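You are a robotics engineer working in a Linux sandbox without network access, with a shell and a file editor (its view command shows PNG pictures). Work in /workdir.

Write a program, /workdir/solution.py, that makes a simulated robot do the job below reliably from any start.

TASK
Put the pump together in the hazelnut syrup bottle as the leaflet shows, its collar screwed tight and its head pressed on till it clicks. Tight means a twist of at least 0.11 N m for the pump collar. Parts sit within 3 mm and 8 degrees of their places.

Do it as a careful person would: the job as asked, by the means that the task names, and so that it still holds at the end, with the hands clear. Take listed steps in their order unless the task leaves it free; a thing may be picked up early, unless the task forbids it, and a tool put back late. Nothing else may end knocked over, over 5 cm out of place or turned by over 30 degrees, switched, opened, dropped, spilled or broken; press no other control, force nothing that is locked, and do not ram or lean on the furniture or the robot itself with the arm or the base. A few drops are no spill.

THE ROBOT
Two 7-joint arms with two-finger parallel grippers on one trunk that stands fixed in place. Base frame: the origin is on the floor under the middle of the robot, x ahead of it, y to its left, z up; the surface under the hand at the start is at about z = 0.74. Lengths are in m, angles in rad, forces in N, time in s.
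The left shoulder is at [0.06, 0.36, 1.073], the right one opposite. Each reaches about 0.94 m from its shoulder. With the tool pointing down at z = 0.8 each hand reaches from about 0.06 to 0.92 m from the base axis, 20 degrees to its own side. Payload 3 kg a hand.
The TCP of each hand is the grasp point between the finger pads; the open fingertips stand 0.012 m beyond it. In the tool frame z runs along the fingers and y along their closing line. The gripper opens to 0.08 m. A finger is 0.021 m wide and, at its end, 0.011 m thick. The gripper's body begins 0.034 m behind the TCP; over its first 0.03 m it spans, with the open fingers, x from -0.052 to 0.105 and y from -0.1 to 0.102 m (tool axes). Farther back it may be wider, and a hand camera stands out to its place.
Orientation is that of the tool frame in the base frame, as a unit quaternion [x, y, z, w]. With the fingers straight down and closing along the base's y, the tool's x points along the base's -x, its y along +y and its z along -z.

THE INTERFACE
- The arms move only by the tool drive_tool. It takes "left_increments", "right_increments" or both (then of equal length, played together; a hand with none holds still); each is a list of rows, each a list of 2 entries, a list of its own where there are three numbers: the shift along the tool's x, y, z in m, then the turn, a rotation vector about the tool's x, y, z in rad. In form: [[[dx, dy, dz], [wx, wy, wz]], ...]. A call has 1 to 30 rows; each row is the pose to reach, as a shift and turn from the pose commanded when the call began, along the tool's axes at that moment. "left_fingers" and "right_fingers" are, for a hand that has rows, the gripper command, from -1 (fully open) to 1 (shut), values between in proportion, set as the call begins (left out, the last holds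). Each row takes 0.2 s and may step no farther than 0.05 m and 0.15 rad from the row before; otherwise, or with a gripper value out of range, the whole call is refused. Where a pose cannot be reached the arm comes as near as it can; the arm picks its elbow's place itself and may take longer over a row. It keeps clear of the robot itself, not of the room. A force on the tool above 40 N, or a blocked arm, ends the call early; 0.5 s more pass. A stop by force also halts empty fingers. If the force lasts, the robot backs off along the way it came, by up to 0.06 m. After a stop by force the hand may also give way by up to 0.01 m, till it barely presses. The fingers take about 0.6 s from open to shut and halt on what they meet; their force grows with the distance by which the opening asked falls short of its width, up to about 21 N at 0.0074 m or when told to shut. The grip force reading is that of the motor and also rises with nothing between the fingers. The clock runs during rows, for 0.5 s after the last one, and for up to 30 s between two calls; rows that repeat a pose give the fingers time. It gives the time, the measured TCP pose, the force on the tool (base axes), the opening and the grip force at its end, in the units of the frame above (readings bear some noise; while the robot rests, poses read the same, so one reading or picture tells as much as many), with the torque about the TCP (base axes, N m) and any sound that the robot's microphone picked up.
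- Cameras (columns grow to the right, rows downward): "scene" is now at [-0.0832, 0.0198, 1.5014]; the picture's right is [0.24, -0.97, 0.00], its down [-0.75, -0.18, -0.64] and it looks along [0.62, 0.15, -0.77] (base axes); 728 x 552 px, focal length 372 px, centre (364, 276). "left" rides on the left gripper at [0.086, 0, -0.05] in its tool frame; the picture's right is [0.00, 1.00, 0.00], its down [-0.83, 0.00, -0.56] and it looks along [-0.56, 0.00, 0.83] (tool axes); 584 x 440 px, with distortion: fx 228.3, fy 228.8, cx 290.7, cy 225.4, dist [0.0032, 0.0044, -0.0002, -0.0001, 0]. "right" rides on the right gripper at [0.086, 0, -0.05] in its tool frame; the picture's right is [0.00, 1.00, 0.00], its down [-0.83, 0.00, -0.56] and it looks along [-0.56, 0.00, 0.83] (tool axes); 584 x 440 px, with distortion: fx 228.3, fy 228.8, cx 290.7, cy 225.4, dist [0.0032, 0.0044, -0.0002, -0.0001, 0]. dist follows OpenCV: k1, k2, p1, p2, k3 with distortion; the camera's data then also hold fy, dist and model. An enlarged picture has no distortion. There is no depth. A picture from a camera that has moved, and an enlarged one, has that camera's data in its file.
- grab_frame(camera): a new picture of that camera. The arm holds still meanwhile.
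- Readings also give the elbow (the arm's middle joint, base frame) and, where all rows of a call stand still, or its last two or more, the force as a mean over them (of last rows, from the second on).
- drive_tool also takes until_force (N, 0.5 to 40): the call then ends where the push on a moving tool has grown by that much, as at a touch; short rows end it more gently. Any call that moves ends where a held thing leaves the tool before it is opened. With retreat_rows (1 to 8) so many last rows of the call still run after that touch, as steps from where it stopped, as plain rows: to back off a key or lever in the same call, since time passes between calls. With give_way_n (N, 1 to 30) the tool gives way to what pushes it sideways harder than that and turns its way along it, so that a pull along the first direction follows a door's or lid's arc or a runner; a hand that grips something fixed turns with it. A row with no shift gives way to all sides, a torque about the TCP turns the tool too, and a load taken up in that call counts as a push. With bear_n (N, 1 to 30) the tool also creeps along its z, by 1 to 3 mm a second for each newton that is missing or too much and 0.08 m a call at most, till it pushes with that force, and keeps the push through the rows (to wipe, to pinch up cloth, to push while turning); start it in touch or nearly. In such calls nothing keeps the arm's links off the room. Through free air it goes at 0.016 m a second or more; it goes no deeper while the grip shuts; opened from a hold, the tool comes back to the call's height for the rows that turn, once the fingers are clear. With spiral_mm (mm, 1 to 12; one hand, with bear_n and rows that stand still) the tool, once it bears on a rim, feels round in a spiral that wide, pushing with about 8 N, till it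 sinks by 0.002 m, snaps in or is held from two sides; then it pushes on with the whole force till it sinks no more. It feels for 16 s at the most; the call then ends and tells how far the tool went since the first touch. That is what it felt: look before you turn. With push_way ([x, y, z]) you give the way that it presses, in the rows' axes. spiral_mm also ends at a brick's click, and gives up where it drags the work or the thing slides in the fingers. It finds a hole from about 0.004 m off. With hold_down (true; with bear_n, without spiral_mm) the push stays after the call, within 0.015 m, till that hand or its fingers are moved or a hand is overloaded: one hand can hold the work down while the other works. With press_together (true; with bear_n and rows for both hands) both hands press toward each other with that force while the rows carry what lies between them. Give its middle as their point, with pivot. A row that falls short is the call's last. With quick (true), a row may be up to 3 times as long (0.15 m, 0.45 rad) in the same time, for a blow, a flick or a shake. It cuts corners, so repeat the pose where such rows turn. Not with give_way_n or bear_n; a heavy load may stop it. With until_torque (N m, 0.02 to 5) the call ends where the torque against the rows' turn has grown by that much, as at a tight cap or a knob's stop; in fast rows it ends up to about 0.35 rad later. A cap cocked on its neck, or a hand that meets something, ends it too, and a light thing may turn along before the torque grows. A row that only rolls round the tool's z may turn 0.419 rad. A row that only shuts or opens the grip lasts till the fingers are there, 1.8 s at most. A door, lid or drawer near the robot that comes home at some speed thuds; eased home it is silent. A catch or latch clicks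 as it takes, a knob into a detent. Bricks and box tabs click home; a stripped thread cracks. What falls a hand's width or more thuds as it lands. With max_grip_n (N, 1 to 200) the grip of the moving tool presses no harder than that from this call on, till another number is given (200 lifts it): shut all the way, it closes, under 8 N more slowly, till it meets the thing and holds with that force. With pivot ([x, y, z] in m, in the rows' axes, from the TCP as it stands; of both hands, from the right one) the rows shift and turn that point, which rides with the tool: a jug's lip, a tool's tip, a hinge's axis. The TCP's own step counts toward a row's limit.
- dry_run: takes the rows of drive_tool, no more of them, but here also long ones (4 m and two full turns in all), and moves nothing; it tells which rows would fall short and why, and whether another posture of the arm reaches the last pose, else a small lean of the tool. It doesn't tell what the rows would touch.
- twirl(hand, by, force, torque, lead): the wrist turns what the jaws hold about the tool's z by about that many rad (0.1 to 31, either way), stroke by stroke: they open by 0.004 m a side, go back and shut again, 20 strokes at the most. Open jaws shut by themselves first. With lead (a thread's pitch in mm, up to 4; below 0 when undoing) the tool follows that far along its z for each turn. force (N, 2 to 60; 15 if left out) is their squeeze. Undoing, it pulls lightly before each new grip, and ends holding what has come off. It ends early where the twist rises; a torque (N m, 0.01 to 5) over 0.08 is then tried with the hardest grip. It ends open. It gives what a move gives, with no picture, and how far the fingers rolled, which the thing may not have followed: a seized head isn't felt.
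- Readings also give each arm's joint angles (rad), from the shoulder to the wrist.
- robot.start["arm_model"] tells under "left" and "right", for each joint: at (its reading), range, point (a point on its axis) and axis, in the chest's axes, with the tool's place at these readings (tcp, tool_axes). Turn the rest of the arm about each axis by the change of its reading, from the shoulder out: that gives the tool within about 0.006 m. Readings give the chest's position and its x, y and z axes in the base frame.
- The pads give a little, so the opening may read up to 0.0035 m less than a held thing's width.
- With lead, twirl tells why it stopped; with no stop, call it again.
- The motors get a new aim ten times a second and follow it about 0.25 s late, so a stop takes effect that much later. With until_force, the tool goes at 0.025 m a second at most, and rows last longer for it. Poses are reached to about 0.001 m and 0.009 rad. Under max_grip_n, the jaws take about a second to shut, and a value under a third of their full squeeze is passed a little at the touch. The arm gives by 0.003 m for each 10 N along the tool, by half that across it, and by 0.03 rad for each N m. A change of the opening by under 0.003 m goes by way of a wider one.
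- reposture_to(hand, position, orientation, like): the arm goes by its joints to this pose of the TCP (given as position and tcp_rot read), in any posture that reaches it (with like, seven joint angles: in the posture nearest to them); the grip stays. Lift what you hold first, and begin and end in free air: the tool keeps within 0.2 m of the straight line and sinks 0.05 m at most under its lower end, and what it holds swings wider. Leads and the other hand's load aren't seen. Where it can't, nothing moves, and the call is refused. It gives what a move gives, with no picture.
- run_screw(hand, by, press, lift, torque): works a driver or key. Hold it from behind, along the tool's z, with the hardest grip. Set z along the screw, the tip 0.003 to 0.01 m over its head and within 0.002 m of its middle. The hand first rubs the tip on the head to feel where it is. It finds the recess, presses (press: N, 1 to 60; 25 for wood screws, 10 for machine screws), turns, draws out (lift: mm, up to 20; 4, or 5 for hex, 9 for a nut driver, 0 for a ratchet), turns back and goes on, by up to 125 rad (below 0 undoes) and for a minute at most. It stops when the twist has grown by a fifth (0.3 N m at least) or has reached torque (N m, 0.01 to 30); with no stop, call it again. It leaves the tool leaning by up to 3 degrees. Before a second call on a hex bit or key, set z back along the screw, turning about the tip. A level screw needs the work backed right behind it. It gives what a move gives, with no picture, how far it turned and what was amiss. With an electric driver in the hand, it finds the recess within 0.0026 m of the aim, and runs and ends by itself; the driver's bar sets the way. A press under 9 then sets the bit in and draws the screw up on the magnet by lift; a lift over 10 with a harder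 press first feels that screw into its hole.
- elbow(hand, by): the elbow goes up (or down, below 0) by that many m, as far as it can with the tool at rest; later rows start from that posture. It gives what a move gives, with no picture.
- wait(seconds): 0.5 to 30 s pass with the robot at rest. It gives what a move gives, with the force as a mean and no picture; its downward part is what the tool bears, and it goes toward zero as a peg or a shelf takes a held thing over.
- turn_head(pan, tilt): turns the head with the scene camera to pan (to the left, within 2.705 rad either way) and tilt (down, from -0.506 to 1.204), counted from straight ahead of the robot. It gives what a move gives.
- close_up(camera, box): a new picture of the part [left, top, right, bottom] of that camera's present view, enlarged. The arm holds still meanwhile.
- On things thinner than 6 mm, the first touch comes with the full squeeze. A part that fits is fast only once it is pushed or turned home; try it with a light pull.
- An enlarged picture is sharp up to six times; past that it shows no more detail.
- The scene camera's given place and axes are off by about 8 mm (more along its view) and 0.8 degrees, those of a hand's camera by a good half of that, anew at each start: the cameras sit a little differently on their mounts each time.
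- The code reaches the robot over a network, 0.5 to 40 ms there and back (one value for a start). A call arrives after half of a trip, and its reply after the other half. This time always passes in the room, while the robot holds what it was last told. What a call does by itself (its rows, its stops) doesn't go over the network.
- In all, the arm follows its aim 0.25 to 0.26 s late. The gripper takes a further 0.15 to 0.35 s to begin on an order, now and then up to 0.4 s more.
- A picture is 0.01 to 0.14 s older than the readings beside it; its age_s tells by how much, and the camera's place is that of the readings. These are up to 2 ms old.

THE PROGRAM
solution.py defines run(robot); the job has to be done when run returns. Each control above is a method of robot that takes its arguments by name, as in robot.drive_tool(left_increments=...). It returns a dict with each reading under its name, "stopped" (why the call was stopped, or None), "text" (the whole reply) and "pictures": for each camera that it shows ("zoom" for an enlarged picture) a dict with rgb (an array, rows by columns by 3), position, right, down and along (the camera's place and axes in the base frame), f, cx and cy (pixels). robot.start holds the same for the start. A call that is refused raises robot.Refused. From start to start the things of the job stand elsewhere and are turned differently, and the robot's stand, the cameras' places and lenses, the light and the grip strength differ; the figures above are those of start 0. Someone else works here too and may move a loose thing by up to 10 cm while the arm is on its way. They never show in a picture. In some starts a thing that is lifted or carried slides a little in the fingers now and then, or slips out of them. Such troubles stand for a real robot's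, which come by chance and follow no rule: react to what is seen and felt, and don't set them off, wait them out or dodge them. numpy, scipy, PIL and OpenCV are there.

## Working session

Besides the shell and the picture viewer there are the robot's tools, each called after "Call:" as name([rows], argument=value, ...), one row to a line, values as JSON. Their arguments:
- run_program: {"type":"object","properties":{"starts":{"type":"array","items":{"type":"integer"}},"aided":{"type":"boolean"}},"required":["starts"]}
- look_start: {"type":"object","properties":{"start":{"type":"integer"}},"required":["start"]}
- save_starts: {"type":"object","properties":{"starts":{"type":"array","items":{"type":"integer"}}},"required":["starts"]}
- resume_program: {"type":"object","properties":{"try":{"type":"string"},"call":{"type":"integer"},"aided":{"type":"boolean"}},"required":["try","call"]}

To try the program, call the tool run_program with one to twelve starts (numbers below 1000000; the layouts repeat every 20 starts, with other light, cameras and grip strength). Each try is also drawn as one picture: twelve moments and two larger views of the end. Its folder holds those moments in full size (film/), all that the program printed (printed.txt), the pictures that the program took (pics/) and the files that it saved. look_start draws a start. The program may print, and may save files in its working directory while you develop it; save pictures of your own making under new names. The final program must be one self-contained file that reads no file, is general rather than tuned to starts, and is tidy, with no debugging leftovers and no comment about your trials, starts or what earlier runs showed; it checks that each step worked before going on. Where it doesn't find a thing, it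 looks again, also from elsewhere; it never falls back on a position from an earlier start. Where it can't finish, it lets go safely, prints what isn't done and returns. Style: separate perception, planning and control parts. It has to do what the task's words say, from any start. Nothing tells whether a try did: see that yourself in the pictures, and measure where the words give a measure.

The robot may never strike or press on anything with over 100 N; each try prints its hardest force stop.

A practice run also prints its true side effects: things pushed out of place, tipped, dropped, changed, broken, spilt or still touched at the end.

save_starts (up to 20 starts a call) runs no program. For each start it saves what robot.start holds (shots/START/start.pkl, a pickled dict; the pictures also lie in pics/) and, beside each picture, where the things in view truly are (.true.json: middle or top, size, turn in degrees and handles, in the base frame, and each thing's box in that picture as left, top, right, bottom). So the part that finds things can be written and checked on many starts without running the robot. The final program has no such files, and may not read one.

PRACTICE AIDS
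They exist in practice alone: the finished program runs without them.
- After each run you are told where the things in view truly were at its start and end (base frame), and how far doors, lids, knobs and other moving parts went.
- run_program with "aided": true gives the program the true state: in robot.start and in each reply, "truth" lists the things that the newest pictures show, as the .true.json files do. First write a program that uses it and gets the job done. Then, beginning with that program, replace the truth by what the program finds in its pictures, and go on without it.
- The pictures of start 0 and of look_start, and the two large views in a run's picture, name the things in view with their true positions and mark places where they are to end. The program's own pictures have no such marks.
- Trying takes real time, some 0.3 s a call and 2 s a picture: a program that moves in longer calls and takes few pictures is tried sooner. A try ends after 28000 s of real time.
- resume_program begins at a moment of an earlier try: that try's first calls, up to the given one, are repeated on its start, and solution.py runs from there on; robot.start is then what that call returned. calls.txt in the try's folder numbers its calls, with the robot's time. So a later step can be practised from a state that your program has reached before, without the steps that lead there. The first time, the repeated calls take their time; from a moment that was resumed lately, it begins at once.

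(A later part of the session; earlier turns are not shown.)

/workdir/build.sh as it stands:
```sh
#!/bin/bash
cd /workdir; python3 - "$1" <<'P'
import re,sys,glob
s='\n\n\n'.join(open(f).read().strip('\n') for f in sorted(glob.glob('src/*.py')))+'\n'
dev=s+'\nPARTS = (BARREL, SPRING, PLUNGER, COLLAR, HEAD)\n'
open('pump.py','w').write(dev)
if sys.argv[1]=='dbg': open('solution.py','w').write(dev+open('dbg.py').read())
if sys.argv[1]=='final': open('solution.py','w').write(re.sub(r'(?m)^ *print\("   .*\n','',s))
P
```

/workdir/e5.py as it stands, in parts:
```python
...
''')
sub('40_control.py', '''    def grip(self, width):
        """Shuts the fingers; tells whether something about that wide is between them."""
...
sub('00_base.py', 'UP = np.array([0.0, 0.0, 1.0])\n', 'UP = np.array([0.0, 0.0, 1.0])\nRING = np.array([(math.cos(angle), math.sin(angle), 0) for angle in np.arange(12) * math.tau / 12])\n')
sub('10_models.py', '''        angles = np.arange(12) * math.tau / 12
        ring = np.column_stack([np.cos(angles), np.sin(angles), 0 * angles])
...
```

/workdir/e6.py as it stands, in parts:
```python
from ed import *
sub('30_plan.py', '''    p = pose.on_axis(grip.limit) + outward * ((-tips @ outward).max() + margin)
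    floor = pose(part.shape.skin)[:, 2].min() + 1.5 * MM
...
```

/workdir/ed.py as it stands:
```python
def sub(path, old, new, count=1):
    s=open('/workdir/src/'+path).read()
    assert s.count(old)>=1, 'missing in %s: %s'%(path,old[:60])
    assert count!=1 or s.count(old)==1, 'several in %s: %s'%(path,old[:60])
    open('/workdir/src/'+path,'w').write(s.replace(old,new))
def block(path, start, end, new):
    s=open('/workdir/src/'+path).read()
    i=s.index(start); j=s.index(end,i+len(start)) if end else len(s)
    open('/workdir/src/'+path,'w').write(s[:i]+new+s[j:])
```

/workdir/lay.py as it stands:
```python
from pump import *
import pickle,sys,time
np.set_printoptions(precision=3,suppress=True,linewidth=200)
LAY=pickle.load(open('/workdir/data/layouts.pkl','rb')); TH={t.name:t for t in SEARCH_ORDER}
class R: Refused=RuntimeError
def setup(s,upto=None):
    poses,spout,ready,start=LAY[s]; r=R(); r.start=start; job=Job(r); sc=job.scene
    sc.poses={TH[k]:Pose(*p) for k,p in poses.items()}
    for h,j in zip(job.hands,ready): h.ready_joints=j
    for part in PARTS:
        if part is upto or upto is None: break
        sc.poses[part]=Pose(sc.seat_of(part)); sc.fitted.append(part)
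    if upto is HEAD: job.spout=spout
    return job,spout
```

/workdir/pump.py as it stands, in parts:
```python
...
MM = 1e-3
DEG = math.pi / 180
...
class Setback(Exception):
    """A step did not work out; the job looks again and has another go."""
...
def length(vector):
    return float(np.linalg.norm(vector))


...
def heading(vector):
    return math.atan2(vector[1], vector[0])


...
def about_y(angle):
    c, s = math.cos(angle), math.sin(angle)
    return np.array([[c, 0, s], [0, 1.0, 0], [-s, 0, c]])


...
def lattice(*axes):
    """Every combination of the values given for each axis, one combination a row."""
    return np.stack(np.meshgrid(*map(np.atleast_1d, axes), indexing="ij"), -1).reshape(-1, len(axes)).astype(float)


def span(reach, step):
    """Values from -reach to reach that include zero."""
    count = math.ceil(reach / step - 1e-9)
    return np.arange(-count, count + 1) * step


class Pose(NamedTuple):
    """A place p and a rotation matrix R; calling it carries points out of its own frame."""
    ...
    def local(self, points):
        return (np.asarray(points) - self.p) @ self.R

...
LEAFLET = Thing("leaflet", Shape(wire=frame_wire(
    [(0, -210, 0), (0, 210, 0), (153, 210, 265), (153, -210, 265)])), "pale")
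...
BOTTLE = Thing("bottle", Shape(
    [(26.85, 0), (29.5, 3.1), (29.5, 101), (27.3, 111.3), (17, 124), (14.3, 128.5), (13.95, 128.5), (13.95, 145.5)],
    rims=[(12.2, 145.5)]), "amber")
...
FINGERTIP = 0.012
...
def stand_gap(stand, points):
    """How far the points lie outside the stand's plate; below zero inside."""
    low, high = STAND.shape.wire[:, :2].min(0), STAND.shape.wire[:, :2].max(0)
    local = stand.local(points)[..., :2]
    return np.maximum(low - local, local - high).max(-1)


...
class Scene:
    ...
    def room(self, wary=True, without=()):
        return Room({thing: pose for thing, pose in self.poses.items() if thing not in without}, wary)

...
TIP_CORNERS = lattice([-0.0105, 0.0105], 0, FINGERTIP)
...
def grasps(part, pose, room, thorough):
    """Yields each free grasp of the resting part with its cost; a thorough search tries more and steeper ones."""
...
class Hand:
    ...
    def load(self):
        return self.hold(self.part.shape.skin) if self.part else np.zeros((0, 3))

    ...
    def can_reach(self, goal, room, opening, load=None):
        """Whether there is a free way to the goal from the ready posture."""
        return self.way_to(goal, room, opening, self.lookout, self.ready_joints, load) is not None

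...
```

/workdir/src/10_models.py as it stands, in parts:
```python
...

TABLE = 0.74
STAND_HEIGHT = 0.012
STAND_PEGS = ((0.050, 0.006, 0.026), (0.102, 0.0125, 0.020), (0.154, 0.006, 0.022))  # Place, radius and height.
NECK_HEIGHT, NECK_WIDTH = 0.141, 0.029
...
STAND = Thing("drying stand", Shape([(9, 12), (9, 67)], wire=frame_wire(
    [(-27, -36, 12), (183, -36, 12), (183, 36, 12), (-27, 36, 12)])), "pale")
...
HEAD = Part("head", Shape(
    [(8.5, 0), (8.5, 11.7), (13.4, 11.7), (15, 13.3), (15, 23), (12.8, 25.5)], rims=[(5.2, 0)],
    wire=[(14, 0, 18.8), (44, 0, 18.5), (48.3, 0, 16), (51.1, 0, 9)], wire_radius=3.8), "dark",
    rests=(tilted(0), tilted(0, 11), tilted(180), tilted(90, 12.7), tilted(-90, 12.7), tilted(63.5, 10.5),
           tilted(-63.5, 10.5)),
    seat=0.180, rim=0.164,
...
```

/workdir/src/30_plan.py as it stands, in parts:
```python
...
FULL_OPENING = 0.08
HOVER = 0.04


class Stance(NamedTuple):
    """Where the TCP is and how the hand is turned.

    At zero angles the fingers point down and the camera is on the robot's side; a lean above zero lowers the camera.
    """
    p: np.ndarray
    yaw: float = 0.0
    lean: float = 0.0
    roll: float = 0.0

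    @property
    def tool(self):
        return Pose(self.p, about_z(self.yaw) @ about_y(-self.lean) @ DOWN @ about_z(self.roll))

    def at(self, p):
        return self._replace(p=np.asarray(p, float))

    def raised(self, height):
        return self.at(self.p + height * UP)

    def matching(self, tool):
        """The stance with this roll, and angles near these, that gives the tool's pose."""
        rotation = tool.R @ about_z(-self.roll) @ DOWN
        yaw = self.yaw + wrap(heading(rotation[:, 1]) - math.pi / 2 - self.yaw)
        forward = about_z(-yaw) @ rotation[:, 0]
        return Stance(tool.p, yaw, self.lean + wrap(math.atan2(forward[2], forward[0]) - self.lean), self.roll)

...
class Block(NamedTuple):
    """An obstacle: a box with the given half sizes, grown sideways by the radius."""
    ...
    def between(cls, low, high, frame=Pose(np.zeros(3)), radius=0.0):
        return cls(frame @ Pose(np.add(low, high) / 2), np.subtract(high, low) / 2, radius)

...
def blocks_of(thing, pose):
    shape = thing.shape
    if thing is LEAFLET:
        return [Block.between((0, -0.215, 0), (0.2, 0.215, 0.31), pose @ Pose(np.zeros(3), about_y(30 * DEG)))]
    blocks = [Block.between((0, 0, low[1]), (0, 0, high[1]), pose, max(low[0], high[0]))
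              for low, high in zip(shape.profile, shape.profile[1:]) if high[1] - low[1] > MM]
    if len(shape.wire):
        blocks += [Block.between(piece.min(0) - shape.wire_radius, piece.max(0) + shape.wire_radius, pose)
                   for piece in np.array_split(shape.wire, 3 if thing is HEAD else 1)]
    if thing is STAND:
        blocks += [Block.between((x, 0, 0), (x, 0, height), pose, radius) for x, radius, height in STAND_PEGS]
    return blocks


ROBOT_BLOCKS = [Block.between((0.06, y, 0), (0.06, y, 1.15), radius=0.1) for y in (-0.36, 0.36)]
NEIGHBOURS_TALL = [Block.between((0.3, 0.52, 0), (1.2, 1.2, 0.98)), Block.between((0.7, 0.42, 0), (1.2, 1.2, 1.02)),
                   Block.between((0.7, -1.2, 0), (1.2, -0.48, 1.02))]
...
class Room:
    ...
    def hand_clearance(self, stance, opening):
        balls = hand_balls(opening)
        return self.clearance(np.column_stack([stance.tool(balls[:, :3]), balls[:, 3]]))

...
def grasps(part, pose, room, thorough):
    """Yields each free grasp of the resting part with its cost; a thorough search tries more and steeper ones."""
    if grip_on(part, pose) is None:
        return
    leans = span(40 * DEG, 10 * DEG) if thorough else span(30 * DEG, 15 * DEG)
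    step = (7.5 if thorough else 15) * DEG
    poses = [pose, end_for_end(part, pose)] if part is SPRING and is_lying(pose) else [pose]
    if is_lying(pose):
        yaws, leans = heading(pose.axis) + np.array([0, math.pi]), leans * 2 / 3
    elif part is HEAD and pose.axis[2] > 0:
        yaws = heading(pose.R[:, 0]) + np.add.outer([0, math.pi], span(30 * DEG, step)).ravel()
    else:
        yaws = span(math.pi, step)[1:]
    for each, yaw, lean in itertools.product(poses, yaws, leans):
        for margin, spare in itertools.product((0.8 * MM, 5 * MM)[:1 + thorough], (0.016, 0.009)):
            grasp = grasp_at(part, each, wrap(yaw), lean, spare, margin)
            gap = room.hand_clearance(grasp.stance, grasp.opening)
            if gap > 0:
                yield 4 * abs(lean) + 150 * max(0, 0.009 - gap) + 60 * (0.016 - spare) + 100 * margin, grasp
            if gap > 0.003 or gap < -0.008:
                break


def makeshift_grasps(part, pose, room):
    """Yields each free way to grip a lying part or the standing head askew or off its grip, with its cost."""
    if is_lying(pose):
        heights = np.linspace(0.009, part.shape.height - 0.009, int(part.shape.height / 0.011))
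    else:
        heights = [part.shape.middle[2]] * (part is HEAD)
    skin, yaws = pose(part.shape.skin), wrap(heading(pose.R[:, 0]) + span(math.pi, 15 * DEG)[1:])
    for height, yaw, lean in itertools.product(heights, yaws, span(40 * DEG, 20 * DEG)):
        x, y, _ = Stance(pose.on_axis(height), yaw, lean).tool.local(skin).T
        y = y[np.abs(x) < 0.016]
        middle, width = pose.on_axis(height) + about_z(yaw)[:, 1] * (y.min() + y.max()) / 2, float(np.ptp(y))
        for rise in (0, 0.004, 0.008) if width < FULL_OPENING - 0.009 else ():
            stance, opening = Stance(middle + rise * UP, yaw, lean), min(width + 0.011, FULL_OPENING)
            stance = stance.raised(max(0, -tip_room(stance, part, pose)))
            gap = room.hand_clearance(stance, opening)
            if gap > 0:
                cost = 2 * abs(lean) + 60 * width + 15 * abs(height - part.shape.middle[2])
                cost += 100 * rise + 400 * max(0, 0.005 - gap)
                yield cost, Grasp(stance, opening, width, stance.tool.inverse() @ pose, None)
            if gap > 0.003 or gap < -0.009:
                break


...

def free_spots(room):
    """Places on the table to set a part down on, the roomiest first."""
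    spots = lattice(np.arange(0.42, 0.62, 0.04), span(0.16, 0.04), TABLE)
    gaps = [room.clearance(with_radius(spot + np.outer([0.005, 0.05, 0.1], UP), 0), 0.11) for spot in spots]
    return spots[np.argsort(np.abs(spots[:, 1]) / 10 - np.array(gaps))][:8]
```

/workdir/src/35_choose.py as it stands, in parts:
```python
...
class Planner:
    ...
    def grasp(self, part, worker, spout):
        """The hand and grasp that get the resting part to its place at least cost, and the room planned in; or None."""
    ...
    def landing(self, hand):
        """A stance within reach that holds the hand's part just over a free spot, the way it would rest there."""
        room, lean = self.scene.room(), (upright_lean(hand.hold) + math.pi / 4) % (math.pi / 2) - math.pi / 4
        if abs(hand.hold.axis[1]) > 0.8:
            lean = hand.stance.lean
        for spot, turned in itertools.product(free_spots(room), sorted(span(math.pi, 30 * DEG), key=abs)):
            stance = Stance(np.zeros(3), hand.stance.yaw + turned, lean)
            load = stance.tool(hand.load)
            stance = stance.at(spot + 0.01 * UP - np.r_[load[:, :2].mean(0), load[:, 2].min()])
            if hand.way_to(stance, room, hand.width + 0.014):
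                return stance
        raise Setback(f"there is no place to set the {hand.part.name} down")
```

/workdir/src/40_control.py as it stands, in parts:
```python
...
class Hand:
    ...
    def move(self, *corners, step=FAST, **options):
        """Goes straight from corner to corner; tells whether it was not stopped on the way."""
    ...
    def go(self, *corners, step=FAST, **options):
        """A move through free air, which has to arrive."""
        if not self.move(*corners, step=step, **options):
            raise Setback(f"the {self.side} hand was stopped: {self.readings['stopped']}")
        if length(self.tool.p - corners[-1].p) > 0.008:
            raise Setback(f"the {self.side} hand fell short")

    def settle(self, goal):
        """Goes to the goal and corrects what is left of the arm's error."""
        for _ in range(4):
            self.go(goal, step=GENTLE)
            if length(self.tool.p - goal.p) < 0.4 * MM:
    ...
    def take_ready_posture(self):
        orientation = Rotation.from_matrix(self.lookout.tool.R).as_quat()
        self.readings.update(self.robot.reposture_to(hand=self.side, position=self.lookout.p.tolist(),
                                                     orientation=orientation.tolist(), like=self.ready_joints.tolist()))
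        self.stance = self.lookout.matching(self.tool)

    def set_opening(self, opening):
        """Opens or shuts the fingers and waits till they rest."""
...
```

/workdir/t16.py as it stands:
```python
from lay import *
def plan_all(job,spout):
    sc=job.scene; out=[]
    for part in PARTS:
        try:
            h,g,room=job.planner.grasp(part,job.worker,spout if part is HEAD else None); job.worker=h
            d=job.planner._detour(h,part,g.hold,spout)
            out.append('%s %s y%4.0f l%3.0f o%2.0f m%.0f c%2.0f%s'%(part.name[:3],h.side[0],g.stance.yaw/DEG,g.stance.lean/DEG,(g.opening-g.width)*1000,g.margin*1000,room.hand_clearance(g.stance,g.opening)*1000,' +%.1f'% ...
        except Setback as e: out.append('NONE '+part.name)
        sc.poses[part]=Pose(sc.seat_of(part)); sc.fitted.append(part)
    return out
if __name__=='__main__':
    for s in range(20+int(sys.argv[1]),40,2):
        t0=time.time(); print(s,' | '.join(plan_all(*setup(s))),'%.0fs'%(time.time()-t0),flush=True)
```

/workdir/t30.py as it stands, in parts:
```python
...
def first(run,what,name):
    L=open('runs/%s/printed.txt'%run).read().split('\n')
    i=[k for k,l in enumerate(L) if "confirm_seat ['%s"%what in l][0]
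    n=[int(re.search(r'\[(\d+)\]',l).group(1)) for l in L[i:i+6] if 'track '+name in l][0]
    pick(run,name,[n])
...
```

```bash
cd /workdir && ls shots/10 shots/10/pics; python3 - <<'E'
from lay import *
for s in range(20,40):
    job,spout=setup(s); sc=job.scene
    L=sc.poses[LEAFLET]
    xs=[q(t.shape.skin)[:,0].min() for t,q in sc.poses.items() if t is not LEAFLET]
    xm=[q(t.shape.skin)[:,0].max() for t,q in sc.poses.items() if t is not LEAFLET]
    print(s%20,'leaflet',L.p[:2],round(heading(L.R[:,0])/DEG),'min x %.3f max x %.3f'%(min(xs),max(xm)),'bottle',sc.poses[BOTTLE].p[:2])
E
```

```text
shots/10:
pics
start.pkl

shots/10/pics:
000_left.json
000_left.png
000_left.true.json
000_right.json
000_right.png
000_right.true.json
000_scene.json
000_scene.png
000_scene.true.json
0 leaflet [0.76  0.015] -2 min x 0.410 max x 0.726 bottle [ 0.44  -0.026]
1 leaflet [ 0.7   -0.035] 0 min x 0.245 max x 0.546 bottle [ 0.318 -0.104]
2 leaflet [0.75  0.026] 6 min x 0.524 max x 0.698 bottle [ 0.58  -0.184]
3 leaflet [ 0.635 -0.16 ] -2 min x 0.325 max x 0.586 bottle [ 0.504 -0.141]
4 leaflet [ 0.715 -0.065] -2 min x 0.316 max x 0.652 bottle [ 0.455 -0.155]
5 leaflet [ 0.77  -0.049] 8 min x 0.435 max x 0.676 bottle [0.487 0.125]
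6 leaflet [ 0.68 -0.03] 0 min x 0.283 max x 0.625 bottle [ 0.391 -0.079]
7 leaflet [ 0.78  -0.144] 8 min x 0.393 max x 0.673 bottle [ 0.5   -0.182]
8 leaflet [ 0.725 -0.074] 4 min x 0.380 max x 0.631 bottle [ 0.531 -0.113]
9 leaflet [0.735 0.074] -4 min x 0.494 max x 0.680 bottle [ 0.524 -0.117]
10 leaflet [ 0.68  -0.055] -2 min x 0.263 max x 0.606 bottle [ 0.304 -0.064]
11 leaflet [ 0.655 -0.033] 10 min x 0.327 max x 0.568 bottle [ 0.409 -0.203]
12 leaflet [ 0.73  -0.041] -6 min x 0.348 max x 0.686 bottle [ 0.495 -0.206]
13 leaflet [0.695 0.02 ] -2 min x 0.345 max x 0.661 bottle [ 0.375 -0.004]
14 leaflet [ 0.75  -0.171] -4 min x 0.426 max x 0.666 bottle [ 0.456 -0.218]
15 leaflet [ 0.775 -0.096] -4 min x 0.375 max x 0.722 bottle [ 0.533 -0.1  ]
16 leaflet [ 0.77  -0.066] -8 min x 0.397 max x 0.691 bottle [ 0.446 -0.13 ]
17 leaflet [0.815 0.12 ] 0 min x 0.454 max x 0.712 bottle [ 0.493 -0.122]
18 leaflet [ 0.72  -0.018] 10 min x 0.368 max x 0.665 bottle [ 0.61 -0.26]
19 leaflet [ 0.68  -0.038] 14 min x 0.370 max x 0.617 bottle [ 0.4   -0.096]
```

```bash
cd /workdir && cat > top.py <<'E'
import pickle,sys,numpy as np,cv2
ims=[]
for s in map(int,sys.argv[1:]):
    st=pickle.load(open(f'shots/{s}/start.pkl','rb')); p=st['pictures']['scene']
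    xs=np.arange(1.25,0.1,-0.003); ys=np.arange(0.6,-0.6,-0.003)
    X,Y=np.meshgrid(xs,ys,indexing='ij'); P=np.stack([X,Y,0*X+0.74],-1)-np.array(p['position'])
    u=P@np.array(p['right'])/(P@np.array(p['along']))*p['f']+p['cx']; v=P@np.array(p['down'])/(P@np.array(p['along']))*p['f']+p['cy']
    im=cv2.remap(np.ascontiguousarray(p['rgb'][...,::-1]),u.astype('f4'),v.astype('f4'),cv2.INTER_LINEAR)
    for x in np.arange(0.2,1.25,0.1):
        r=int((1.25-x)/0.003); cv2.line(im,(0,r),(12,r),(0,0,255),1); cv2.putText(im,'%.1f'%x,(13,r+4),0,0.35,(0,0,255),1)
    cv2.putText(im,str(s),(300,20),0,0.6,(0,0,255),2); ims.append(im)
rows=[np.hstack(ims[i:i+4]) for i in range(0,len(ims),4)]
cv2.imwrite('pics/top.png',np.vstack(rows))
E
python3 top.py 0 3 6 10 12 14 17 18
```

```text
(no output)
```

View /workdir/pics/top.png

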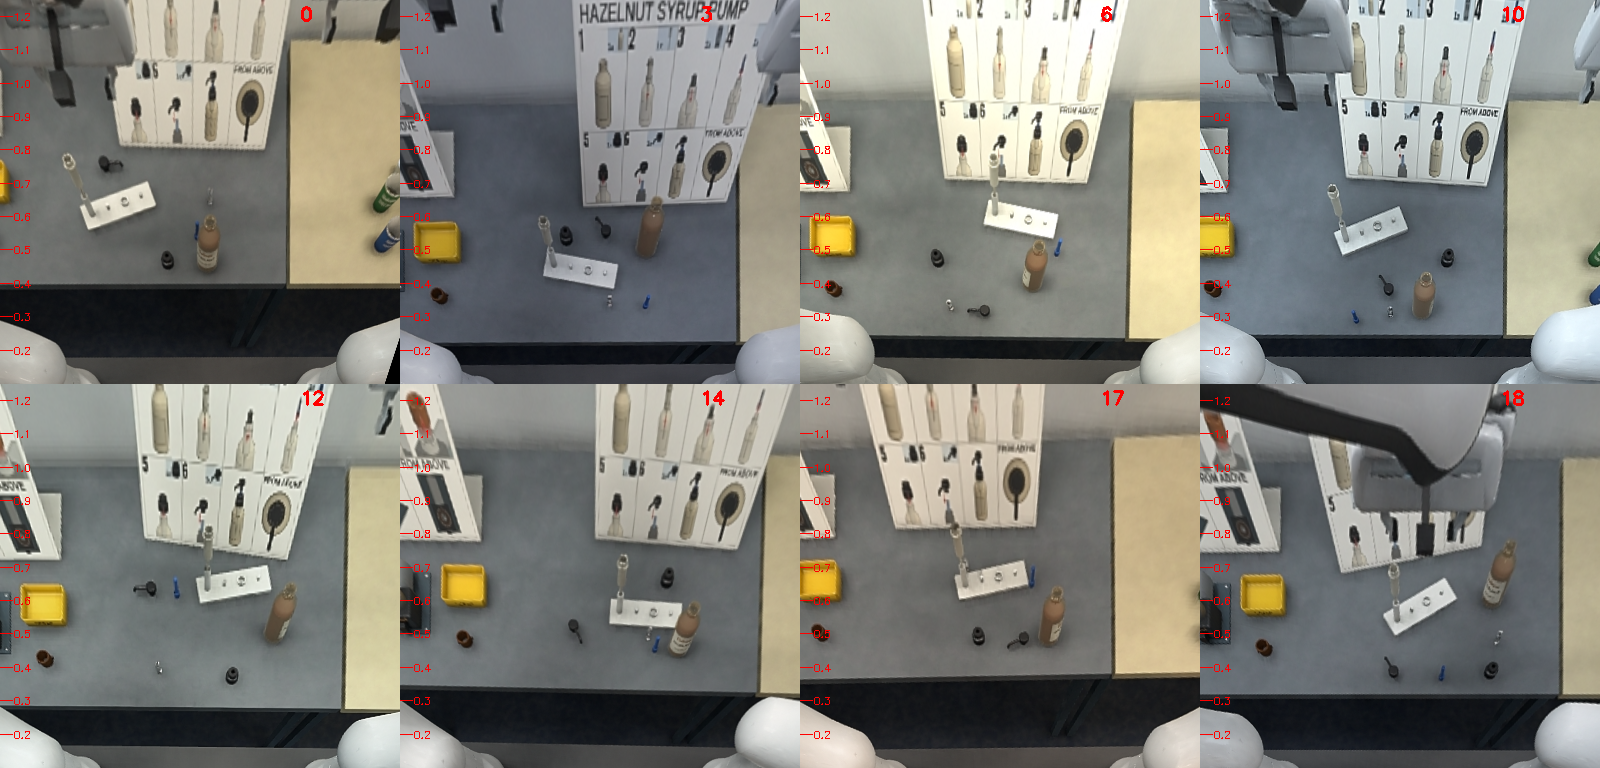

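```bash
cd /workdir && cp -r src src_bak4 && ./build.sh && (python3 t16.py 0 > o1.txt 2>&1 & python3 t16.py 1 > o2.txt 2>&1; wait) ; cat o1.txt o2.txt | sort > o_before.txt; python3 - <<'E'
from ed import *
sub('30_plan.py','''        return [Block.between((0, -0.215, 0), (0.2, 0.215, 0.31), pose @ Pose(np.zeros(3), about_y(30 * DEG)))]
''','''        return [Block.between((0, -0.215, 0), (0.2, 0.215, 0.31), pose @ Pose(np.zeros(3), about_y(30 * DEG))),
                Block.between((pose.p[0] + WALL_BEHIND_LEAFLET, -1.2, 0), (2, 1.2, 2))]
''')
sub('30_plan.py','''    if len(shape.wire):
        blocks += [Block.between(piece.min(0) - shape.wire_radius, piece.max(0) + shape.wire_radius, pose)
                   for piece in np.array_split(shape.wire, 3 if thing is HEAD else 1)]
    if thing is STAND:
        blocks += [Block.between((x, 0, 0), (x, 0, height), pose, radius) for x, radius, height in STAND_PEGS]
''','''    if thing is STAND:
        blocks += [Block.between(shape.wire.min(0) * [1, 1, 0], shape.wire.max(0), pose)]
        blocks += [Block.between((x, 0, 0), (x, 0, height), pose, radius) for x, radius, height in STAND_PEGS]
    elif len(shape.wire):
        blocks += [Block.between(piece.min(0) - shape.wire_radius, piece.max(0) + shape.wire_radius, pose)
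                   for piece in np.array_split(shape.wire, 3 if thing is HEAD else 1)]
''')
sub('10_models.py','''TABLE = 0.74
''','''TABLE = 0.74
WALL_BEHIND_LEAFLET = 0.24
''')
sub('30_plan.py','for rise in (0, 0.004, 0.008) if','for rise in (0, 0.004, 0.008, 0.0105) if')
sub('30_plan.py','''def free_spots(room):
    """Places on the table to set a part down on, the roomiest first."""
    spots = lattice(np.arange(0.42, 0.62, 0.04), span(0.16, 0.04), TABLE)
''','''def free_spots(room, leaflet):
    """Places before the leaflet and well away from the table's edge to set a part down on, the roomiest first."""
    spots = lattice(leaflet.p[0] - np.arange(0.12, 0.3, 0.04), span(0.2, 0.04), TABLE)
''')
block('35_choose.py','''        for spot, turned in itertools.product(free_spots(room)''','''            load = stance.tool(hand.load)''','''        spots, turns = free_spots(room, self.scene.poses[LEAFLET]), sorted(span(math.pi, 30 * DEG), key=abs)
        for share, spot, turned in itertools.product((1, 0.75, 0.5, 0), spots, turns):
            stance = Stance(np.zeros(3), hand.stance.yaw + turned, share * lean)
''')
sub('35_choose.py','''holds the hand's part just over a free spot, the way it would rest there."""''','''holds the hand's part just over a free spot, as near to a rest as may be."""''')
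sub('30_plan.py','''    @property
    def makeshift(self):
        return self.margin is None
''','''    @property
    def makeshift(self):
        return self.margin is None

    def bite(self, part):
        """How long a piece of the part's axis lies well between the pads."""
        x, _, z = self.hold(lattice(0, 0, np.arange(0, part.shape.height, 0.5 * MM))).T
        return 0.5 * MM * np.count_nonzero((np.abs(x) < 0.0105) & (z < FINGERTIP - 1.5 * MM))
''')
sub('30_plan.py','''            gap = room.hand_clearance(grasp.stance, grasp.opening)
            if gap > 0:
                yield 4 * abs(lean)''','''            if grasp.bite(part) < LEAST_BITE:
                break
            gap = room.hand_clearance(grasp.stance, grasp.opening)
            if gap > 0:
                yield 4 * abs(lean)''')
sub('30_plan.py','''HOVER = 0.04
''','''HOVER = 0.04
LEAST_BITE = 0.004
''')
sub('40_control.py','''        if not self.move(*corners, step=step, **options):
            raise Setback(f"the {self.side} hand was stopped: {self.readings['stopped']}")
        if length(self.tool.p - corners[-1].p) > 0.008:
            raise Setback(f"the {self.side} hand fell short")
''','''        self.move(*corners, step=step, **options)
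        self.check_arrival(corners[-1])

    def check_arrival(self, goal):
        if self.readings["stopped"]:
            raise Setback(f"the {self.side} hand was stopped: {self.readings['stopped']}")
        if length(self.tool.p - goal.p) > 0.008:
            raise Setback(f"the {self.side} hand fell short")
''')
sub('40_control.py','''        self.stance = self.lookout.matching(self.tool)
''','''        self.stance = self.lookout.matching(self.tool)
        self.check_arrival(self.lookout)
''')
E
grep -n "free_spots" src/* *.py | grep -v "^pump\|^solution"; grep -h "reposture" -A1 runs/*/*/calls.txt 2>/dev/null | head -5; ls runs | tail -3; cat o_before.txt
```

```text
src/30_plan.py:378:def free_spots(room, leaflet):
src/35_choose.py:140:        spots, turns = free_spots(room, self.scene.poses[LEAFLET]), sorted(span(math.pi, 30 * DEG), key=abs)
e4.py:11:block('30_plan.py', 'def righting', 'def free_spots', '''def righting(aside, seat, yaw):
t32.py:15:                sc.poses[thing]=resting(thing,sc.poses[thing].R,free_spots(sc.room(without=[thing]))[0],TABLE); log.append('MOVE '+thing.name); break
051_start26
051_start30
051_start34
20 bar l y   0 l  0 o16 m1 c15 | spr l y   0 l  0 o16 m1 c15 | plu l y-150 l 15 o16 m1 c 4 | col l y -60 l  0 o16 m1 c15 | hea l y -59 l  0 o16 m1 c15 5s
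21 bar l y   0 l  0 o16 m1 c15 | spr l y   0 l  0 o16 m1 c15 | plu r y   3 l  0 o16 m1 c15 | col r y   0 l  0 o16 m1 c15 | hea r y -45 l 30 o16 m1 c12 5s
22 bar l y   0 l  0 o16 m1 c15 | spr l y   0 l  0 o16 m1 c15 | plu l y   0 l  0 o16 m1 c10 | col l y -75 l 15 o16 m1 c13 | hea l y   0 l  0 o16 m1 c15 6s
23 bar l y   0 l  0 o16 m1 c15 | spr r y   0 l  0 o16 m1 c11 | plu r y   0 l  0 o16 m1 c15 | col r y  15 l  0 o16 m1 c 7 | hea r y  35 l  0 o16 m1 c13 6s
24 bar l y   0 l  0 o16 m1 c15 | spr r y  15 l  0 o16 m1 c 8 | plu r y   0 l  0 o16 m1 c15 | col r y   0 l  0 o16 m1 c15 | hea r y  -9 l  0 o16 m1 c15 6s
25 bar l y   0 l  0 o16 m1 c15 | spr l y   0 l  0 o16 m1 c15 | plu l y   0 l  0 o16 m1 c15 | col l y -60 l 15 o16 m1 c12 | hea l y  35 l-20 o16 m5 c 1 8s
26 bar l y   0 l  0 o16 m1 c15 | spr r y   0 l  0 o16 m1 c15 | plu r y 120 l  0 o16 m1 c15 | col l y   0 l  0 o16 m1 c15 | hea l y -62 l  0 o16 m1 c15 5s
27 bar r y   0 l  0 o16 m1 c15 | spr r y   0 l  0 o16 m1 c12 | plu r y   0 l  0 o16 m1 c15 | col r y   0 l  0 o16 m1 c15 | hea r y 101 l  0 o16 m1 c 3 6s
28 bar l y   0 l  0 o16 m1 c15 | spr l y  30 l  0 o16 m1 c 8 | plu l y   0 l  0 o16 m1 c15 | col l y   0 l  0 o16 m1 c15 | hea l y  20 l  0 o16 m1 c15 5s
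29 bar l y   0 l  0 o16 m1 c15 | spr l y   7 l-10 o16 m1 c 9 | plu l y   0 l  0 o16 m1 c15 | col l y   0 l  0 o16 m1 c14 | hea r y -15 l-15 o16 m1 c 5 7s
30 bar l y   0 l  0 o16 m1 c15 | spr l y -75 l  0 o16 m1 c10 | plu r y   0 l  0 o16 m1 c15 | col r y   0 l  0 o16 m1 c15 | hea l y-117 l  0 o16 m1 c15 6s
31 bar r y   0 l  0 o16 m1 c15 | spr r y  60 l  0 o16 m1 c 6 | plu r y   0 l  0 o16 m1 c15 | col r y  30 l  0 o16 m1 c10 | hea r y  10 l  0 o16 m1 c15 4s
32 bar r y   0 l  0 o16 m1 c15 | spr r y   0 l  0 o16 m1 c15 | plu r y   0 l  0 o16 m1 c10 | col r y   0 l  0 o16 m1 c15 | hea r y 106 l  0 o16 m1 c15 4s
33 bar l y   0 l  0 o16 m1 c15 | spr r y   0 l  0 o16 m1 c10 | plu r y   0 l  0 o16 m1 c15 | col l y -15 l  0 o16 m1 c15 | hea r y  14 l  0 o16 m1 c15 5s
34 bar r y   0 l  0 o16 m1 c15 | spr l y-105 l  0 o16 m1 c 7 | plu r y -60 l 30 o16 m1 c 6 | col r y   0 l  0 o16 m1 c15 | hea r y  -3 l  0 o16 m1 c15 4s
35 bar l y   0 l  0 o16 m1 c15 | spr r y   0 l  0 o16 m1 c15 | plu r y   0 l  0 o16 m1 c15 | col l y   0 l  0 o16 m1 c15 | hea l y -35 l  0 o16 m1 c15 4s
36 bar l y   0 l  0 o16 m1 c15 | spr l y -15 l  0 o16 m1 c12 | plu l y-105 l  0 o16 m1 c14 | col r y -30 l  0 o16 m1 c11 | hea r y  -3 l  0 o16 m1 c 1 4s
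37 bar l y   0 l  0 o16 m1 c15 | spr l y   0 l-15 o16 m1 c10 | plu r y   0 l  0 o16 m1 c15 | col r y   0 l  0 o16 m1 c15 | hea l y -81 l 15 o16 m1 c 3 +1.5 7s
38 bar r y   0 l  0 o16 m1 c15 | spr r y   0 l  0 o16 m1 c15 | plu r y   0 l  0 o16 m1 c15 | col r y   0 l  0 o16 m1 c15 | hea r y   0 l  0 o16 m1 c15 4s
39 bar l y   0 l  0 o16 m1 c15 | spr l y  30 l  0 o16 m1 c 9 | plu l y   0 l  0 o16 m1 c15 | col r y   0 l  0 o16 m1 c15 | hea l y -10 l  0 o16 m1 c11 3s
```

```bash
cd /workdir && sed -i 's/free_spots(sc.room(without=\[thing\]))/free_spots(sc.room(without=[thing]),sc.poses[LEAFLET])/' t32.py && ./build.sh && (python3 t16.py 0 > o1.txt 2>&1 & python3 t16.py 1 > o2.txt 2>&1; wait) ; cat o1.txt o2.txt | sort > o_after.txt; diff <(sed 's/ [0-9]*s$//' o_before.txt) <(sed 's/ [0-9]*s$//' o_after.txt); grep -h "reposture" runs/05*/calls.txt | cut -c1-400 | head -8; cat dbg.py
```

```text
17c17
< 36 bar l y   0 l  0 o16 m1 c15 | spr l y -15 l  0 o16 m1 c12 | plu l y-105 l  0 o16 m1 c14 | col r y -30 l  0 o16 m1 c11 | hea r y  -3 l  0 o16 m1 c 1
---
> 36 bar l y   0 l  0 o16 m1 c15 | spr l y -15 l  0 o16 m1 c12 | plu l y-105 l  0 o16 m1 c14 | col r y -30 l  0 o16 m1 c11 | hea r y  -3 l  0 o 9 m1 c 0
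190 234.5 s reposture_to
407 601.3 s reposture_to
532 844.5 s reposture_to
178 311.9 s reposture_to
265 393.1 s reposture_to
351 506.7 s reposture_to
816 1216.1 s reposture_to
561 744.2 s reposture_to


# ---------------- development hooks (not part of the final program) ----------------
import time as _time
np.set_printoptions(precision=2, suppress=True, linewidth=200)
_T = {}; _N = [0]; _t0 = _time.time(); _job = [None]
_NAMES = {BOTTLE: 'hazelnut syrup bottle', STAND: 'drying stand', BARREL: 'pump barrel', SPRING: 'pump spring', PLUNGER: 'pump plunger', COLLAR: 'pump collar', HEAD: 'pump head'}
class _Spy:
    def __init__(s, robot): s._r = robot; s.start = robot.start; s.Refused = robot.Refused; s.n = 0; s.t = 0
    def __getattr__(s, k):
        f = getattr(s._r, k)
        def g(**a):
            r = f(**a); s.n += 1; s.t = r.get('time_s', getattr(s, 't', 0))
            for t in r.get('truth') or []: _T[t['name']] = dict(t, n=s.n)
            h = [l for l in r['text'].split('\n') if 'heard' in l]
            if k == 'reposture_to': print('      [%d] reposture' % s.n, r.get('left_joint angles'), r.get('right_joint angles'))
            if h: print('      [%d]' % s.n, h)
            if r.get('stopped'): print('      [%d] stopped:' % s.n, r['stopped'][:90])
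            return r
        return g
def _err(thing, pose):
    t = _T.get(_NAMES.get(thing))
    if not t or t['n'] < _job[0].spy.n - 1: return 'at %s' % (pose.p * 1000).round(1)
    lo, hi = thing.shape.skin.min(0), thing.shape.skin.max(0)
    c = pose((lo + hi) / 2)
    if thing is HEAD: c = pose((0.0195, 0, 0.0127))
    w = _job[0].worker; e = about_z(-w.stance.yaw) @ (c - t['centre']) * 1000
    extra = ' dyaw %.1f' % (wrap(heading(pose.R[:, 0]) - t['yaw'] * DEG + math.pi / 2) / DEG) if thing is HEAD else ''
    if thing is BOTTLE: extra = ' yaw %s collar %s' % (t['yaw'], [_T[k][f] for k in ('pump collar',) if k in _T for f in ('centre', 'yaw')] if COLLAR in _job[0].scene.fitted else '')
    return 'err %s tilt %.1f/%s true %s%s' % (e.round(1), pose.tilt / DEG, t['tilt'], t['centre'], extra)
def _save(view, items, tag):
    im = cv2.resize(view.rgb, None, fx=1.5, fy=1.5, interpolation=cv2.INTER_CUBIC)
    for shape, pose, screens in items:
        for u, v in (view.project(outline(view, shape, pose, 0.8 * MM, screens)[0]) + 0.5) * 1.5 - 0.5:
            if abs(u) < 1e4 and abs(v) < 1e4: cv2.circle(im, (int(round(u)), int(round(v))), 1, (255, 255, 0), -1)
    cv2.imwrite('dbg_%04d_%s.jpg' % (_job[0].spy.n, tag), im[::-1, ::-1, ::-1], [1, 80])
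_track, _find_hold, _identify = track, find_hold, identify
_quiet = [False]
import pickle as _pickle
def _keep(kind, view, *args):
    v = {k: getattr(view, k) for k in ('size', 'focal', 'centre', 'distortion', 'opening')}
    v.update(rgb=cv2.imencode('.png', view.rgb)[1], tool=tuple(view.tool), camera=tuple(view.camera))
    with open('looks.pkl', 'ab') as f: _pickle.dump((kind, _job[0].spy.n, v, args, {k: t for k, t in _T.items() if t['n'] >= _job[0].spy.n - 1}), f)
_SHAPES = {t.shape: t.name for t in SEARCH_ORDER}
def track(view, thing, pose, screens, reach, *a, **k):
    m = _track(view, thing, pose, screens, reach, *a, **k)
    if not _quiet[0]:
        print('    [%d] track %s su %.2f vi %.2f moved %s %s' % (_job[0].spy.n, thing.name, m.support, m.visible, (m.pose.p - pose.p) * 1000, _err(thing, m.pose)))
        _save(view, [(thing.shape, m.pose, screens)], thing.name.split()[-1])
        _keep('track', view, thing.name, tuple(pose), [(_SHAPES[s], tuple(p)) for s, p in screens], reach, a, k)
    return m
def find_hold(view, part, hold, screens):
    m = _find_hold(view, part, hold, screens); hand = [h for h in _job[0].hands if h.part][0]
    print('    [%d] hold %s su %.2f vi %.2f moved %s pitch %.1f w %.1f %s' % (_job[0].spy.n, part.name, m.support, m.visible, (m.pose.p - hold.p) * 1000, wrap(upright_lean(m.pose) - upright_lean(hold)) / DEG, hand.width * 1000, _err(part, hand.tool @ m.pose)))
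    _save(view, [(part.shape, m.pose, screens)], 'hold'); _keep('hold', view, part.name, tuple(hold), tuple(hand.tool))
    return m
def identify(views, thing, point, known):
    _quiet[0] = True; c, p = _identify(views, thing, point, known); _quiet[0] = False
    print('    [%d] identify %s near %s credit %.2f %s' % (_job[0].spy.n, thing.name, point[:2] * 1000, c, _err(thing, p) if p else ''))
    return c, p
def _wrap(name, show=None, cls=Job):
    f = getattr(cls, name)
    def g(self, *a, **k):
        spy = _job[0].spy
        print('  [%d t=%.0f real=%.0f] %s %s' % (spy.n, getattr(spy, 't', 0), _time.time() - _t0, name, [getattr(x, 'name', getattr(x, 'side', '')) for x in a]))
        r = f(self, *a, **k)
        if show: print('     ->', show(r))
        return r
    setattr(cls, name, g)
_wrap('grasp', lambda r: r and '%s p %s yaw %.0f lean %.0f open %.0f margin %.0f' % (r[0].side, r[1].stance.p * 1000, r[1].stance.yaw / DEG, r[1].stance.lean / DEG, r[1].opening * 1000, (r[1].margin or -1) * 1000), Planner)
for _n in ('insert', 'hand_over', 'set_down', 'recover', 'confirm_seat', 'screw_down', 'find_label', 'adjust_head', 'finish', 'make_room', 'shift_bottle', 'inspect'): _wrap(_n)
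_THINGS = {t.name: t for t in SEARCH_ORDER}
_STATE = None
def _dump(job):
    T = lambda p: None if p is None else tuple(p)
    st = dict(poses={t.name: tuple(p) for t, p in job.scene.poses.items()}, fitted=[t.name for t in job.scene.fitted], worker=job.worker.side,
              released=job.released and job.released.name, clicked=job.clicked, spout=job.spout, left=len(job.steps),
              start={k: v for k, v in job.spy.start.items() if k not in ('pictures', 'truth', 'text')},
              lens={h.side: dict(h.lens, rgb=h.lens['rgb'].shape) for h in job.hands},
              hands=[dict(stance=tuple(h.stance), mount=tuple(h.mount), stated_mount=tuple(h.stated_mount), ready_joints=h.ready_joints, part=h.part and h.part.name, hold=T(h.hold)) for h in job.hands],
              readings={k: v for k, v in job.hands[0].readings.items() if k not in ('pictures', 'truth')})
    with open('states.pkl', 'ab') as f: _pickle.dump((job.spy.n, st), f)
def _load(spy, n, st):
    P = lambda p: None if p is None else Pose(*p)
    spy.n = n; spy.start = dict(st['start'], pictures={k: dict(v, rgb=np.zeros(v['rgb'], np.uint8)) for k, v in st['lens'].items()})
    job = Job(spy); job.scene.poses = {_THINGS[k]: Pose(*p) for k, p in st['poses'].items()}; job.scene.fitted = [_THINGS[k] for k in st['fitted']]
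    job.worker = job.hands[st['worker'] == 'right']; job.released = _THINGS.get(st['released']); job.clicked = st['clicked']; job.spout = st['spout']
    job.steps = job.steps[-st['left']:]; job.hands[0].readings.update(st['readings'])
    for h, d in zip(job.hands, st['hands']):
        h.stance = Stance(*d['stance']); h.mount = P(d['mount']); h.stated_mount = P(d['stated_mount']); h.ready_joints = d['ready_joints']; h.part = _THINGS.get(d['part']); h.hold = P(d['hold'])
    return job
def _stateful(name):
    f = getattr(Job, name)
    def g(self, *a, **k):
        _dump(self); print('  <state %d>' % self.spy.n); return f(self, *a, **k)
    setattr(Job, name, g)
for _n in ('install', 'screw_down', 'line_up_head', 'recover'): _stateful(_n)
def run(robot):
    import traceback
    spy = _Spy(robot); job = _job[0] = _load(spy, *_STATE) if _STATE else Job(spy); job.spy = spy
    try:
        if _STATE and _RECOVER: job.recover(False)
        job.carry_out()
    except Exception:
        print(traceback.format_exc())
    job.finish()
    print('.' + ' ' * 2600 + '.')
_straighten = Hand.straighten
def _straighten2(self, room, *a, **k):
    print('  <straighten %d>' % _job[0].spy.n, self.side, self.joints, self.stance.p, np.array(self.stance[1:]) / DEG); _dump(_job[0])
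    return _straighten(self, room, *a, **k)
Hand.straighten = _straighten2
_travel1 = Hand.travel
def _travel2(self, goal, room, *a, **k):
    try: return _travel1(self, goal, room, *a, **k)
    except Exception as e:
        print('  <travel failed>', self.side, goal.p, np.array(goal[1:]) / DEG, 'joints', self.joints, e); raise
Hand.travel = _travel2
```

```bash
cd /workdir && (timeout 550 python3 t32.py 11 100 > o1.txt 2>&1 & timeout 550 python3 t32.py 12 100 > o2.txt 2>&1; wait); cat o1.txt o2.txt | awk '{print $3, $7}' | sort | uniq -c; grep -h NONE o1.txt o2.txt
```

```text
      1 barrel NONE
     28 barrel makeshift
      9 barrel ok
      2 collar SHIFT
      8 collar makeshift
     28 collar ok
      6 head SHIFT
      9 head makeshift
     23 head ok
      3 plunger SHIFT
      5 plunger makeshift
     30 plunger ok
      1 spring MOVE
      9 spring SHIFT
      2 spring makeshift
     26 spring ok
5 37 barrel 86 d 0.201  NONE [(0.02, 'plunger'), (0.041, 'drying stand')] standgap 0.016 leaf 0.210 91s
```

```bash
cd /workdir && cat > t52.py <<'E'
from lay import *
job,spout=setup(36,HEAD); sc=job.scene
pose=sc.poses[HEAD]; print(pose.p, heading(pose.R[:,0])/DEG, pose.tilt/DEG,'gap',stand_gap(sc.poses[STAND],pose(HEAD.shape.skin)).min(), sc.poses[STAND].local(pose.p), heading(sc.poses[STAND].R[:,0])/DEG, 'bottle',sc.poses[BOTTLE].p)
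room=sc.room(True,[HEAD])
for th in (False,True):
    for c,g in sorted(grasps(HEAD,pose,room,th),key=lambda x:x[0])[:14]:
        print(th,'%.2f y%4.0f l%3.0f o%2.0f m%.0f c%4.1f bite %.1f tipz %.1f'%(c,g.stance.yaw/DEG,g.stance.lean/DEG,(g.opening-g.width)*1000,g.margin*1000,room.hand_clearance(g.stance,g.opening)*1000,g.bite(HEAD)*1000,(g.stance.tool(TIP_CORNERS)[:,2].min()-TABLE)*1000),[h.can_reach(g.stance,room,g.opening) for h in job.hands])
E
python3 t52.py; python3 top.py 16 5 7 17
```

```text
[ 0.639 -0.007  0.74 ] 12.000000000000004 0.0 gap 0.002847820990891342 [0.083 0.054 0.   ] -82.0 bottle [ 0.446 -0.13   0.74 ]
False 1.78 y  -3 l  0 o 9 m1 c 0.5 bite 14.0 tipz 9.8 [True, True]
False 1.78 y 177 l  0 o 9 m1 c 0.5 bite 14.0 tipz 9.8 [False, True]
False 2.14 y  -3 l-15 o16 m1 c 2.2 bite 12.0 tipz 9.8 [True, True]
False 2.14 y 177 l 15 o16 m1 c 2.2 bite 12.0 tipz 9.8 [False, True]
False 2.44 y  12 l-15 o16 m1 c 0.3 bite 12.0 tipz 9.8 [True, True]
False 2.44 y-168 l 15 o16 m1 c 0.3 bite 12.0 tipz 9.8 [True, False]
False 2.55 y  12 l-30 o16 m1 c 6.5 bite 12.0 tipz 9.8 [True, True]
False 2.56 y  -3 l-15 o 9 m1 c 2.2 bite 12.0 tipz 9.8 [True, True]
False 2.56 y 177 l 15 o 9 m1 c 2.2 bite 12.0 tipz 9.8 [False, True]
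False 2.82 y  -3 l-30 o16 m1 c 4.7 bite 12.0 tipz 9.8 [True, True]
False 2.85 y -18 l-15 o 9 m1 c 0.3 bite 12.0 tipz 9.8 [True, True]
False 2.85 y 162 l 15 o 9 m1 c 0.3 bite 12.0 tipz 9.8 [False, True]
False 2.86 y  12 l-15 o 9 m1 c 0.3 bite 12.0 tipz 9.8 [True, True]
False 2.86 y-168 l 15 o 9 m1 c 0.3 bite 12.0 tipz 9.8 [True, False]
True 1.68 y 177 l  0 o16 m5 c 1.2 bite 9.5 tipz 14.0 [False, True]
True 1.68 y  -3 l  0 o16 m5 c 1.2 bite 9.5 tipz 14.0 [True, True]
True 1.70 y -18 l  0 o16 m5 c 1.0 bite 9.5 tipz 14.0 [True, True]
True 1.70 y -11 l  0 o16 m5 c 1.0 bite 9.5 tipz 14.0 [True, True]
True 1.70 y 162 l  0 o16 m5 c 1.0 bite 9.5 tipz 14.0 [False, True]
True 1.70 y 170 l  0 o16 m5 c 1.0 bite 9.5 tipz 14.0 [False, True]
True 1.72 y   4 l-10 o16 m5 c 5.5 bite 8.5 tipz 14.0 [True, True]
True 1.72 y-175 l 10 o16 m5 c 5.5 bite 8.5 tipz 14.0 [True, False]
True 1.74 y   4 l-10 o16 m1 c 2.6 bite 12.5 tipz 9.8 [True, True]
True 1.74 y-175 l 10 o16 m1 c 2.6 bite 12.5 tipz 9.8 [True, False]
True 1.78 y  -3 l  0 o 9 m1 c 0.5 bite 14.0 tipz 9.8 [True, True]
True 1.78 y 177 l  0 o 9 m1 c 0.5 bite 14.0 tipz 9.8 [False, True]
True 1.85 y  -3 l-10 o16 m5 c 4.6 bite 8.5 tipz 14.0 [True, True]
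True 1.85 y 177 l 10 o16 m5 c 4.6 bite 8.5 tipz 14.0 [False, True]
```

View /workdir/pics/top.png

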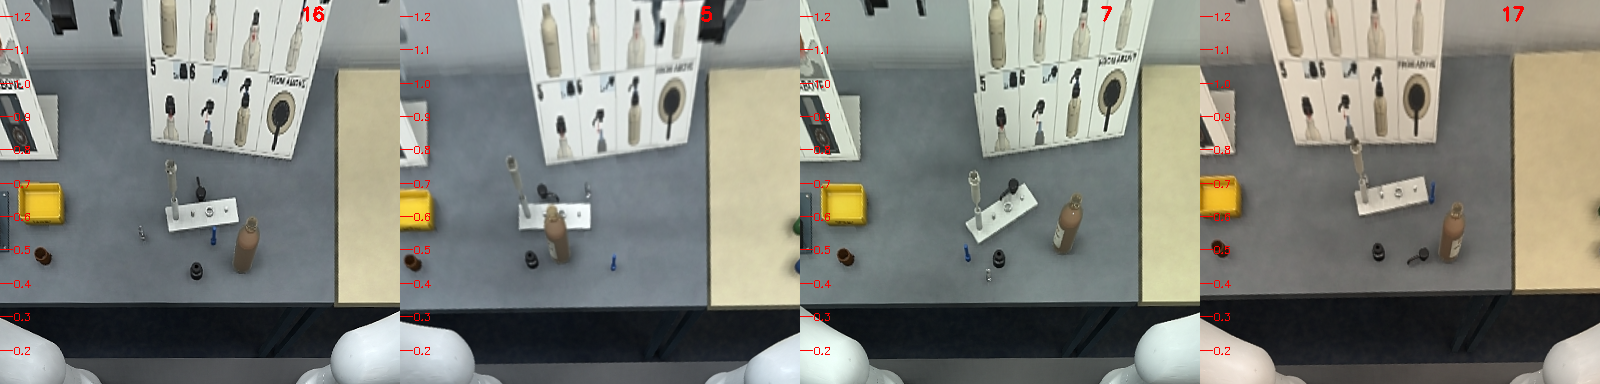

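```bash
cd /workdir && cat mkdrop.sh drop.py mshift2.py summ.py; ./mkdrop.sh "['collar','head']" 1; tail -3 solution.py
```

```text
#!/bin/bash
cd /workdir; ./build.sh dbg; cat drop.py >> solution.py; echo "_CHOICE = $1; _COUNT = $2" >> solution.py

# ---- practice only: let chosen parts fall once while they are carried ----
_DROP = None
_travel = Hand.travel
def _dropping(self, goal, room, then=None):
    global _DROP
    if _DROP is None:
        rng = np.random.default_rng(int(self.lens['rgb'].sum()) % 100000)
        _DROP = {n: rng.uniform(0.15, 0.8) for n in rng.choice(_CHOICE, _COUNT, replace=False)}
        print('will drop', _DROP)
    if self.part and self.part.name in _DROP:
        share = _DROP.pop(self.part.name)
        way = self.way_to(goal, room, self.width)
        if way:
            a, b = way[0][:2]
            rows = a.towards(b, 0.02, 0.1); k = int(share * len(rows))
            self.go(a, rows[max(k - 4, 0)])
            self.move(rows[k], step=0.02, opening=self.width + 0.02)
            self.set_opening(self.width + 0.02); self.set_opening(0)
            raise Setback('PRACTICE DROP ' + self.part.name)
    return _travel(self, goal, room, then)
Hand.travel = _dropping

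# practice harness: the first grasp of the standing head is a makeshift one along its spout
_real_grasps, _mk, _once = grasps, makeshift_grasps, [True]
def grasps(part, pose, *a, **k):
    return [] if part is HEAD and _once[0] and pose.tilt < 0.3 else _real_grasps(part, pose, *a, **k)
def makeshift_grasps(part, pose, room):
    for c, g in _mk(part, pose, room):
        if part is not HEAD or g.width > 0.06: yield c, g
_sd = Job.set_down
def _sd2(self, hand):
    if hand.part is HEAD: _once[0] = False
    return _sd(self, hand)
Job.set_down = _sd2
import sys,glob,re
for d in sorted(glob.glob('runs/%s_*'%sys.argv[1])):
    L=open(d+'/printed.txt').read().split('\n'); print('==',d)
    for l in L:
        if re.search(r'Could not|While|Not done|put together|Traceback|Error|reposture|lined|hand_over|set_down|adjust_head|rim \[',l) or 'heard' in l and 'snap' not in l or 'stopped:' in l and not re.search('as was asked|amount asked',l): print('  ',l.strip()[:150])
        m=re.search(r'hold (\w+) su (\S+) vi \S+ moved \[(.*?)\] pitch (\S+)',l)
        if m and (max(abs(float(x)) for x in m.group(3).split())>2.5 or float(m.group(2))<0.5 or abs(float(m.group(4)))>4): print('  ',l.strip()[:150])
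    return _travel(self, goal, room, then)
Hand.travel = _dropping
_CHOICE = ['collar','head']; _COUNT = 1
```

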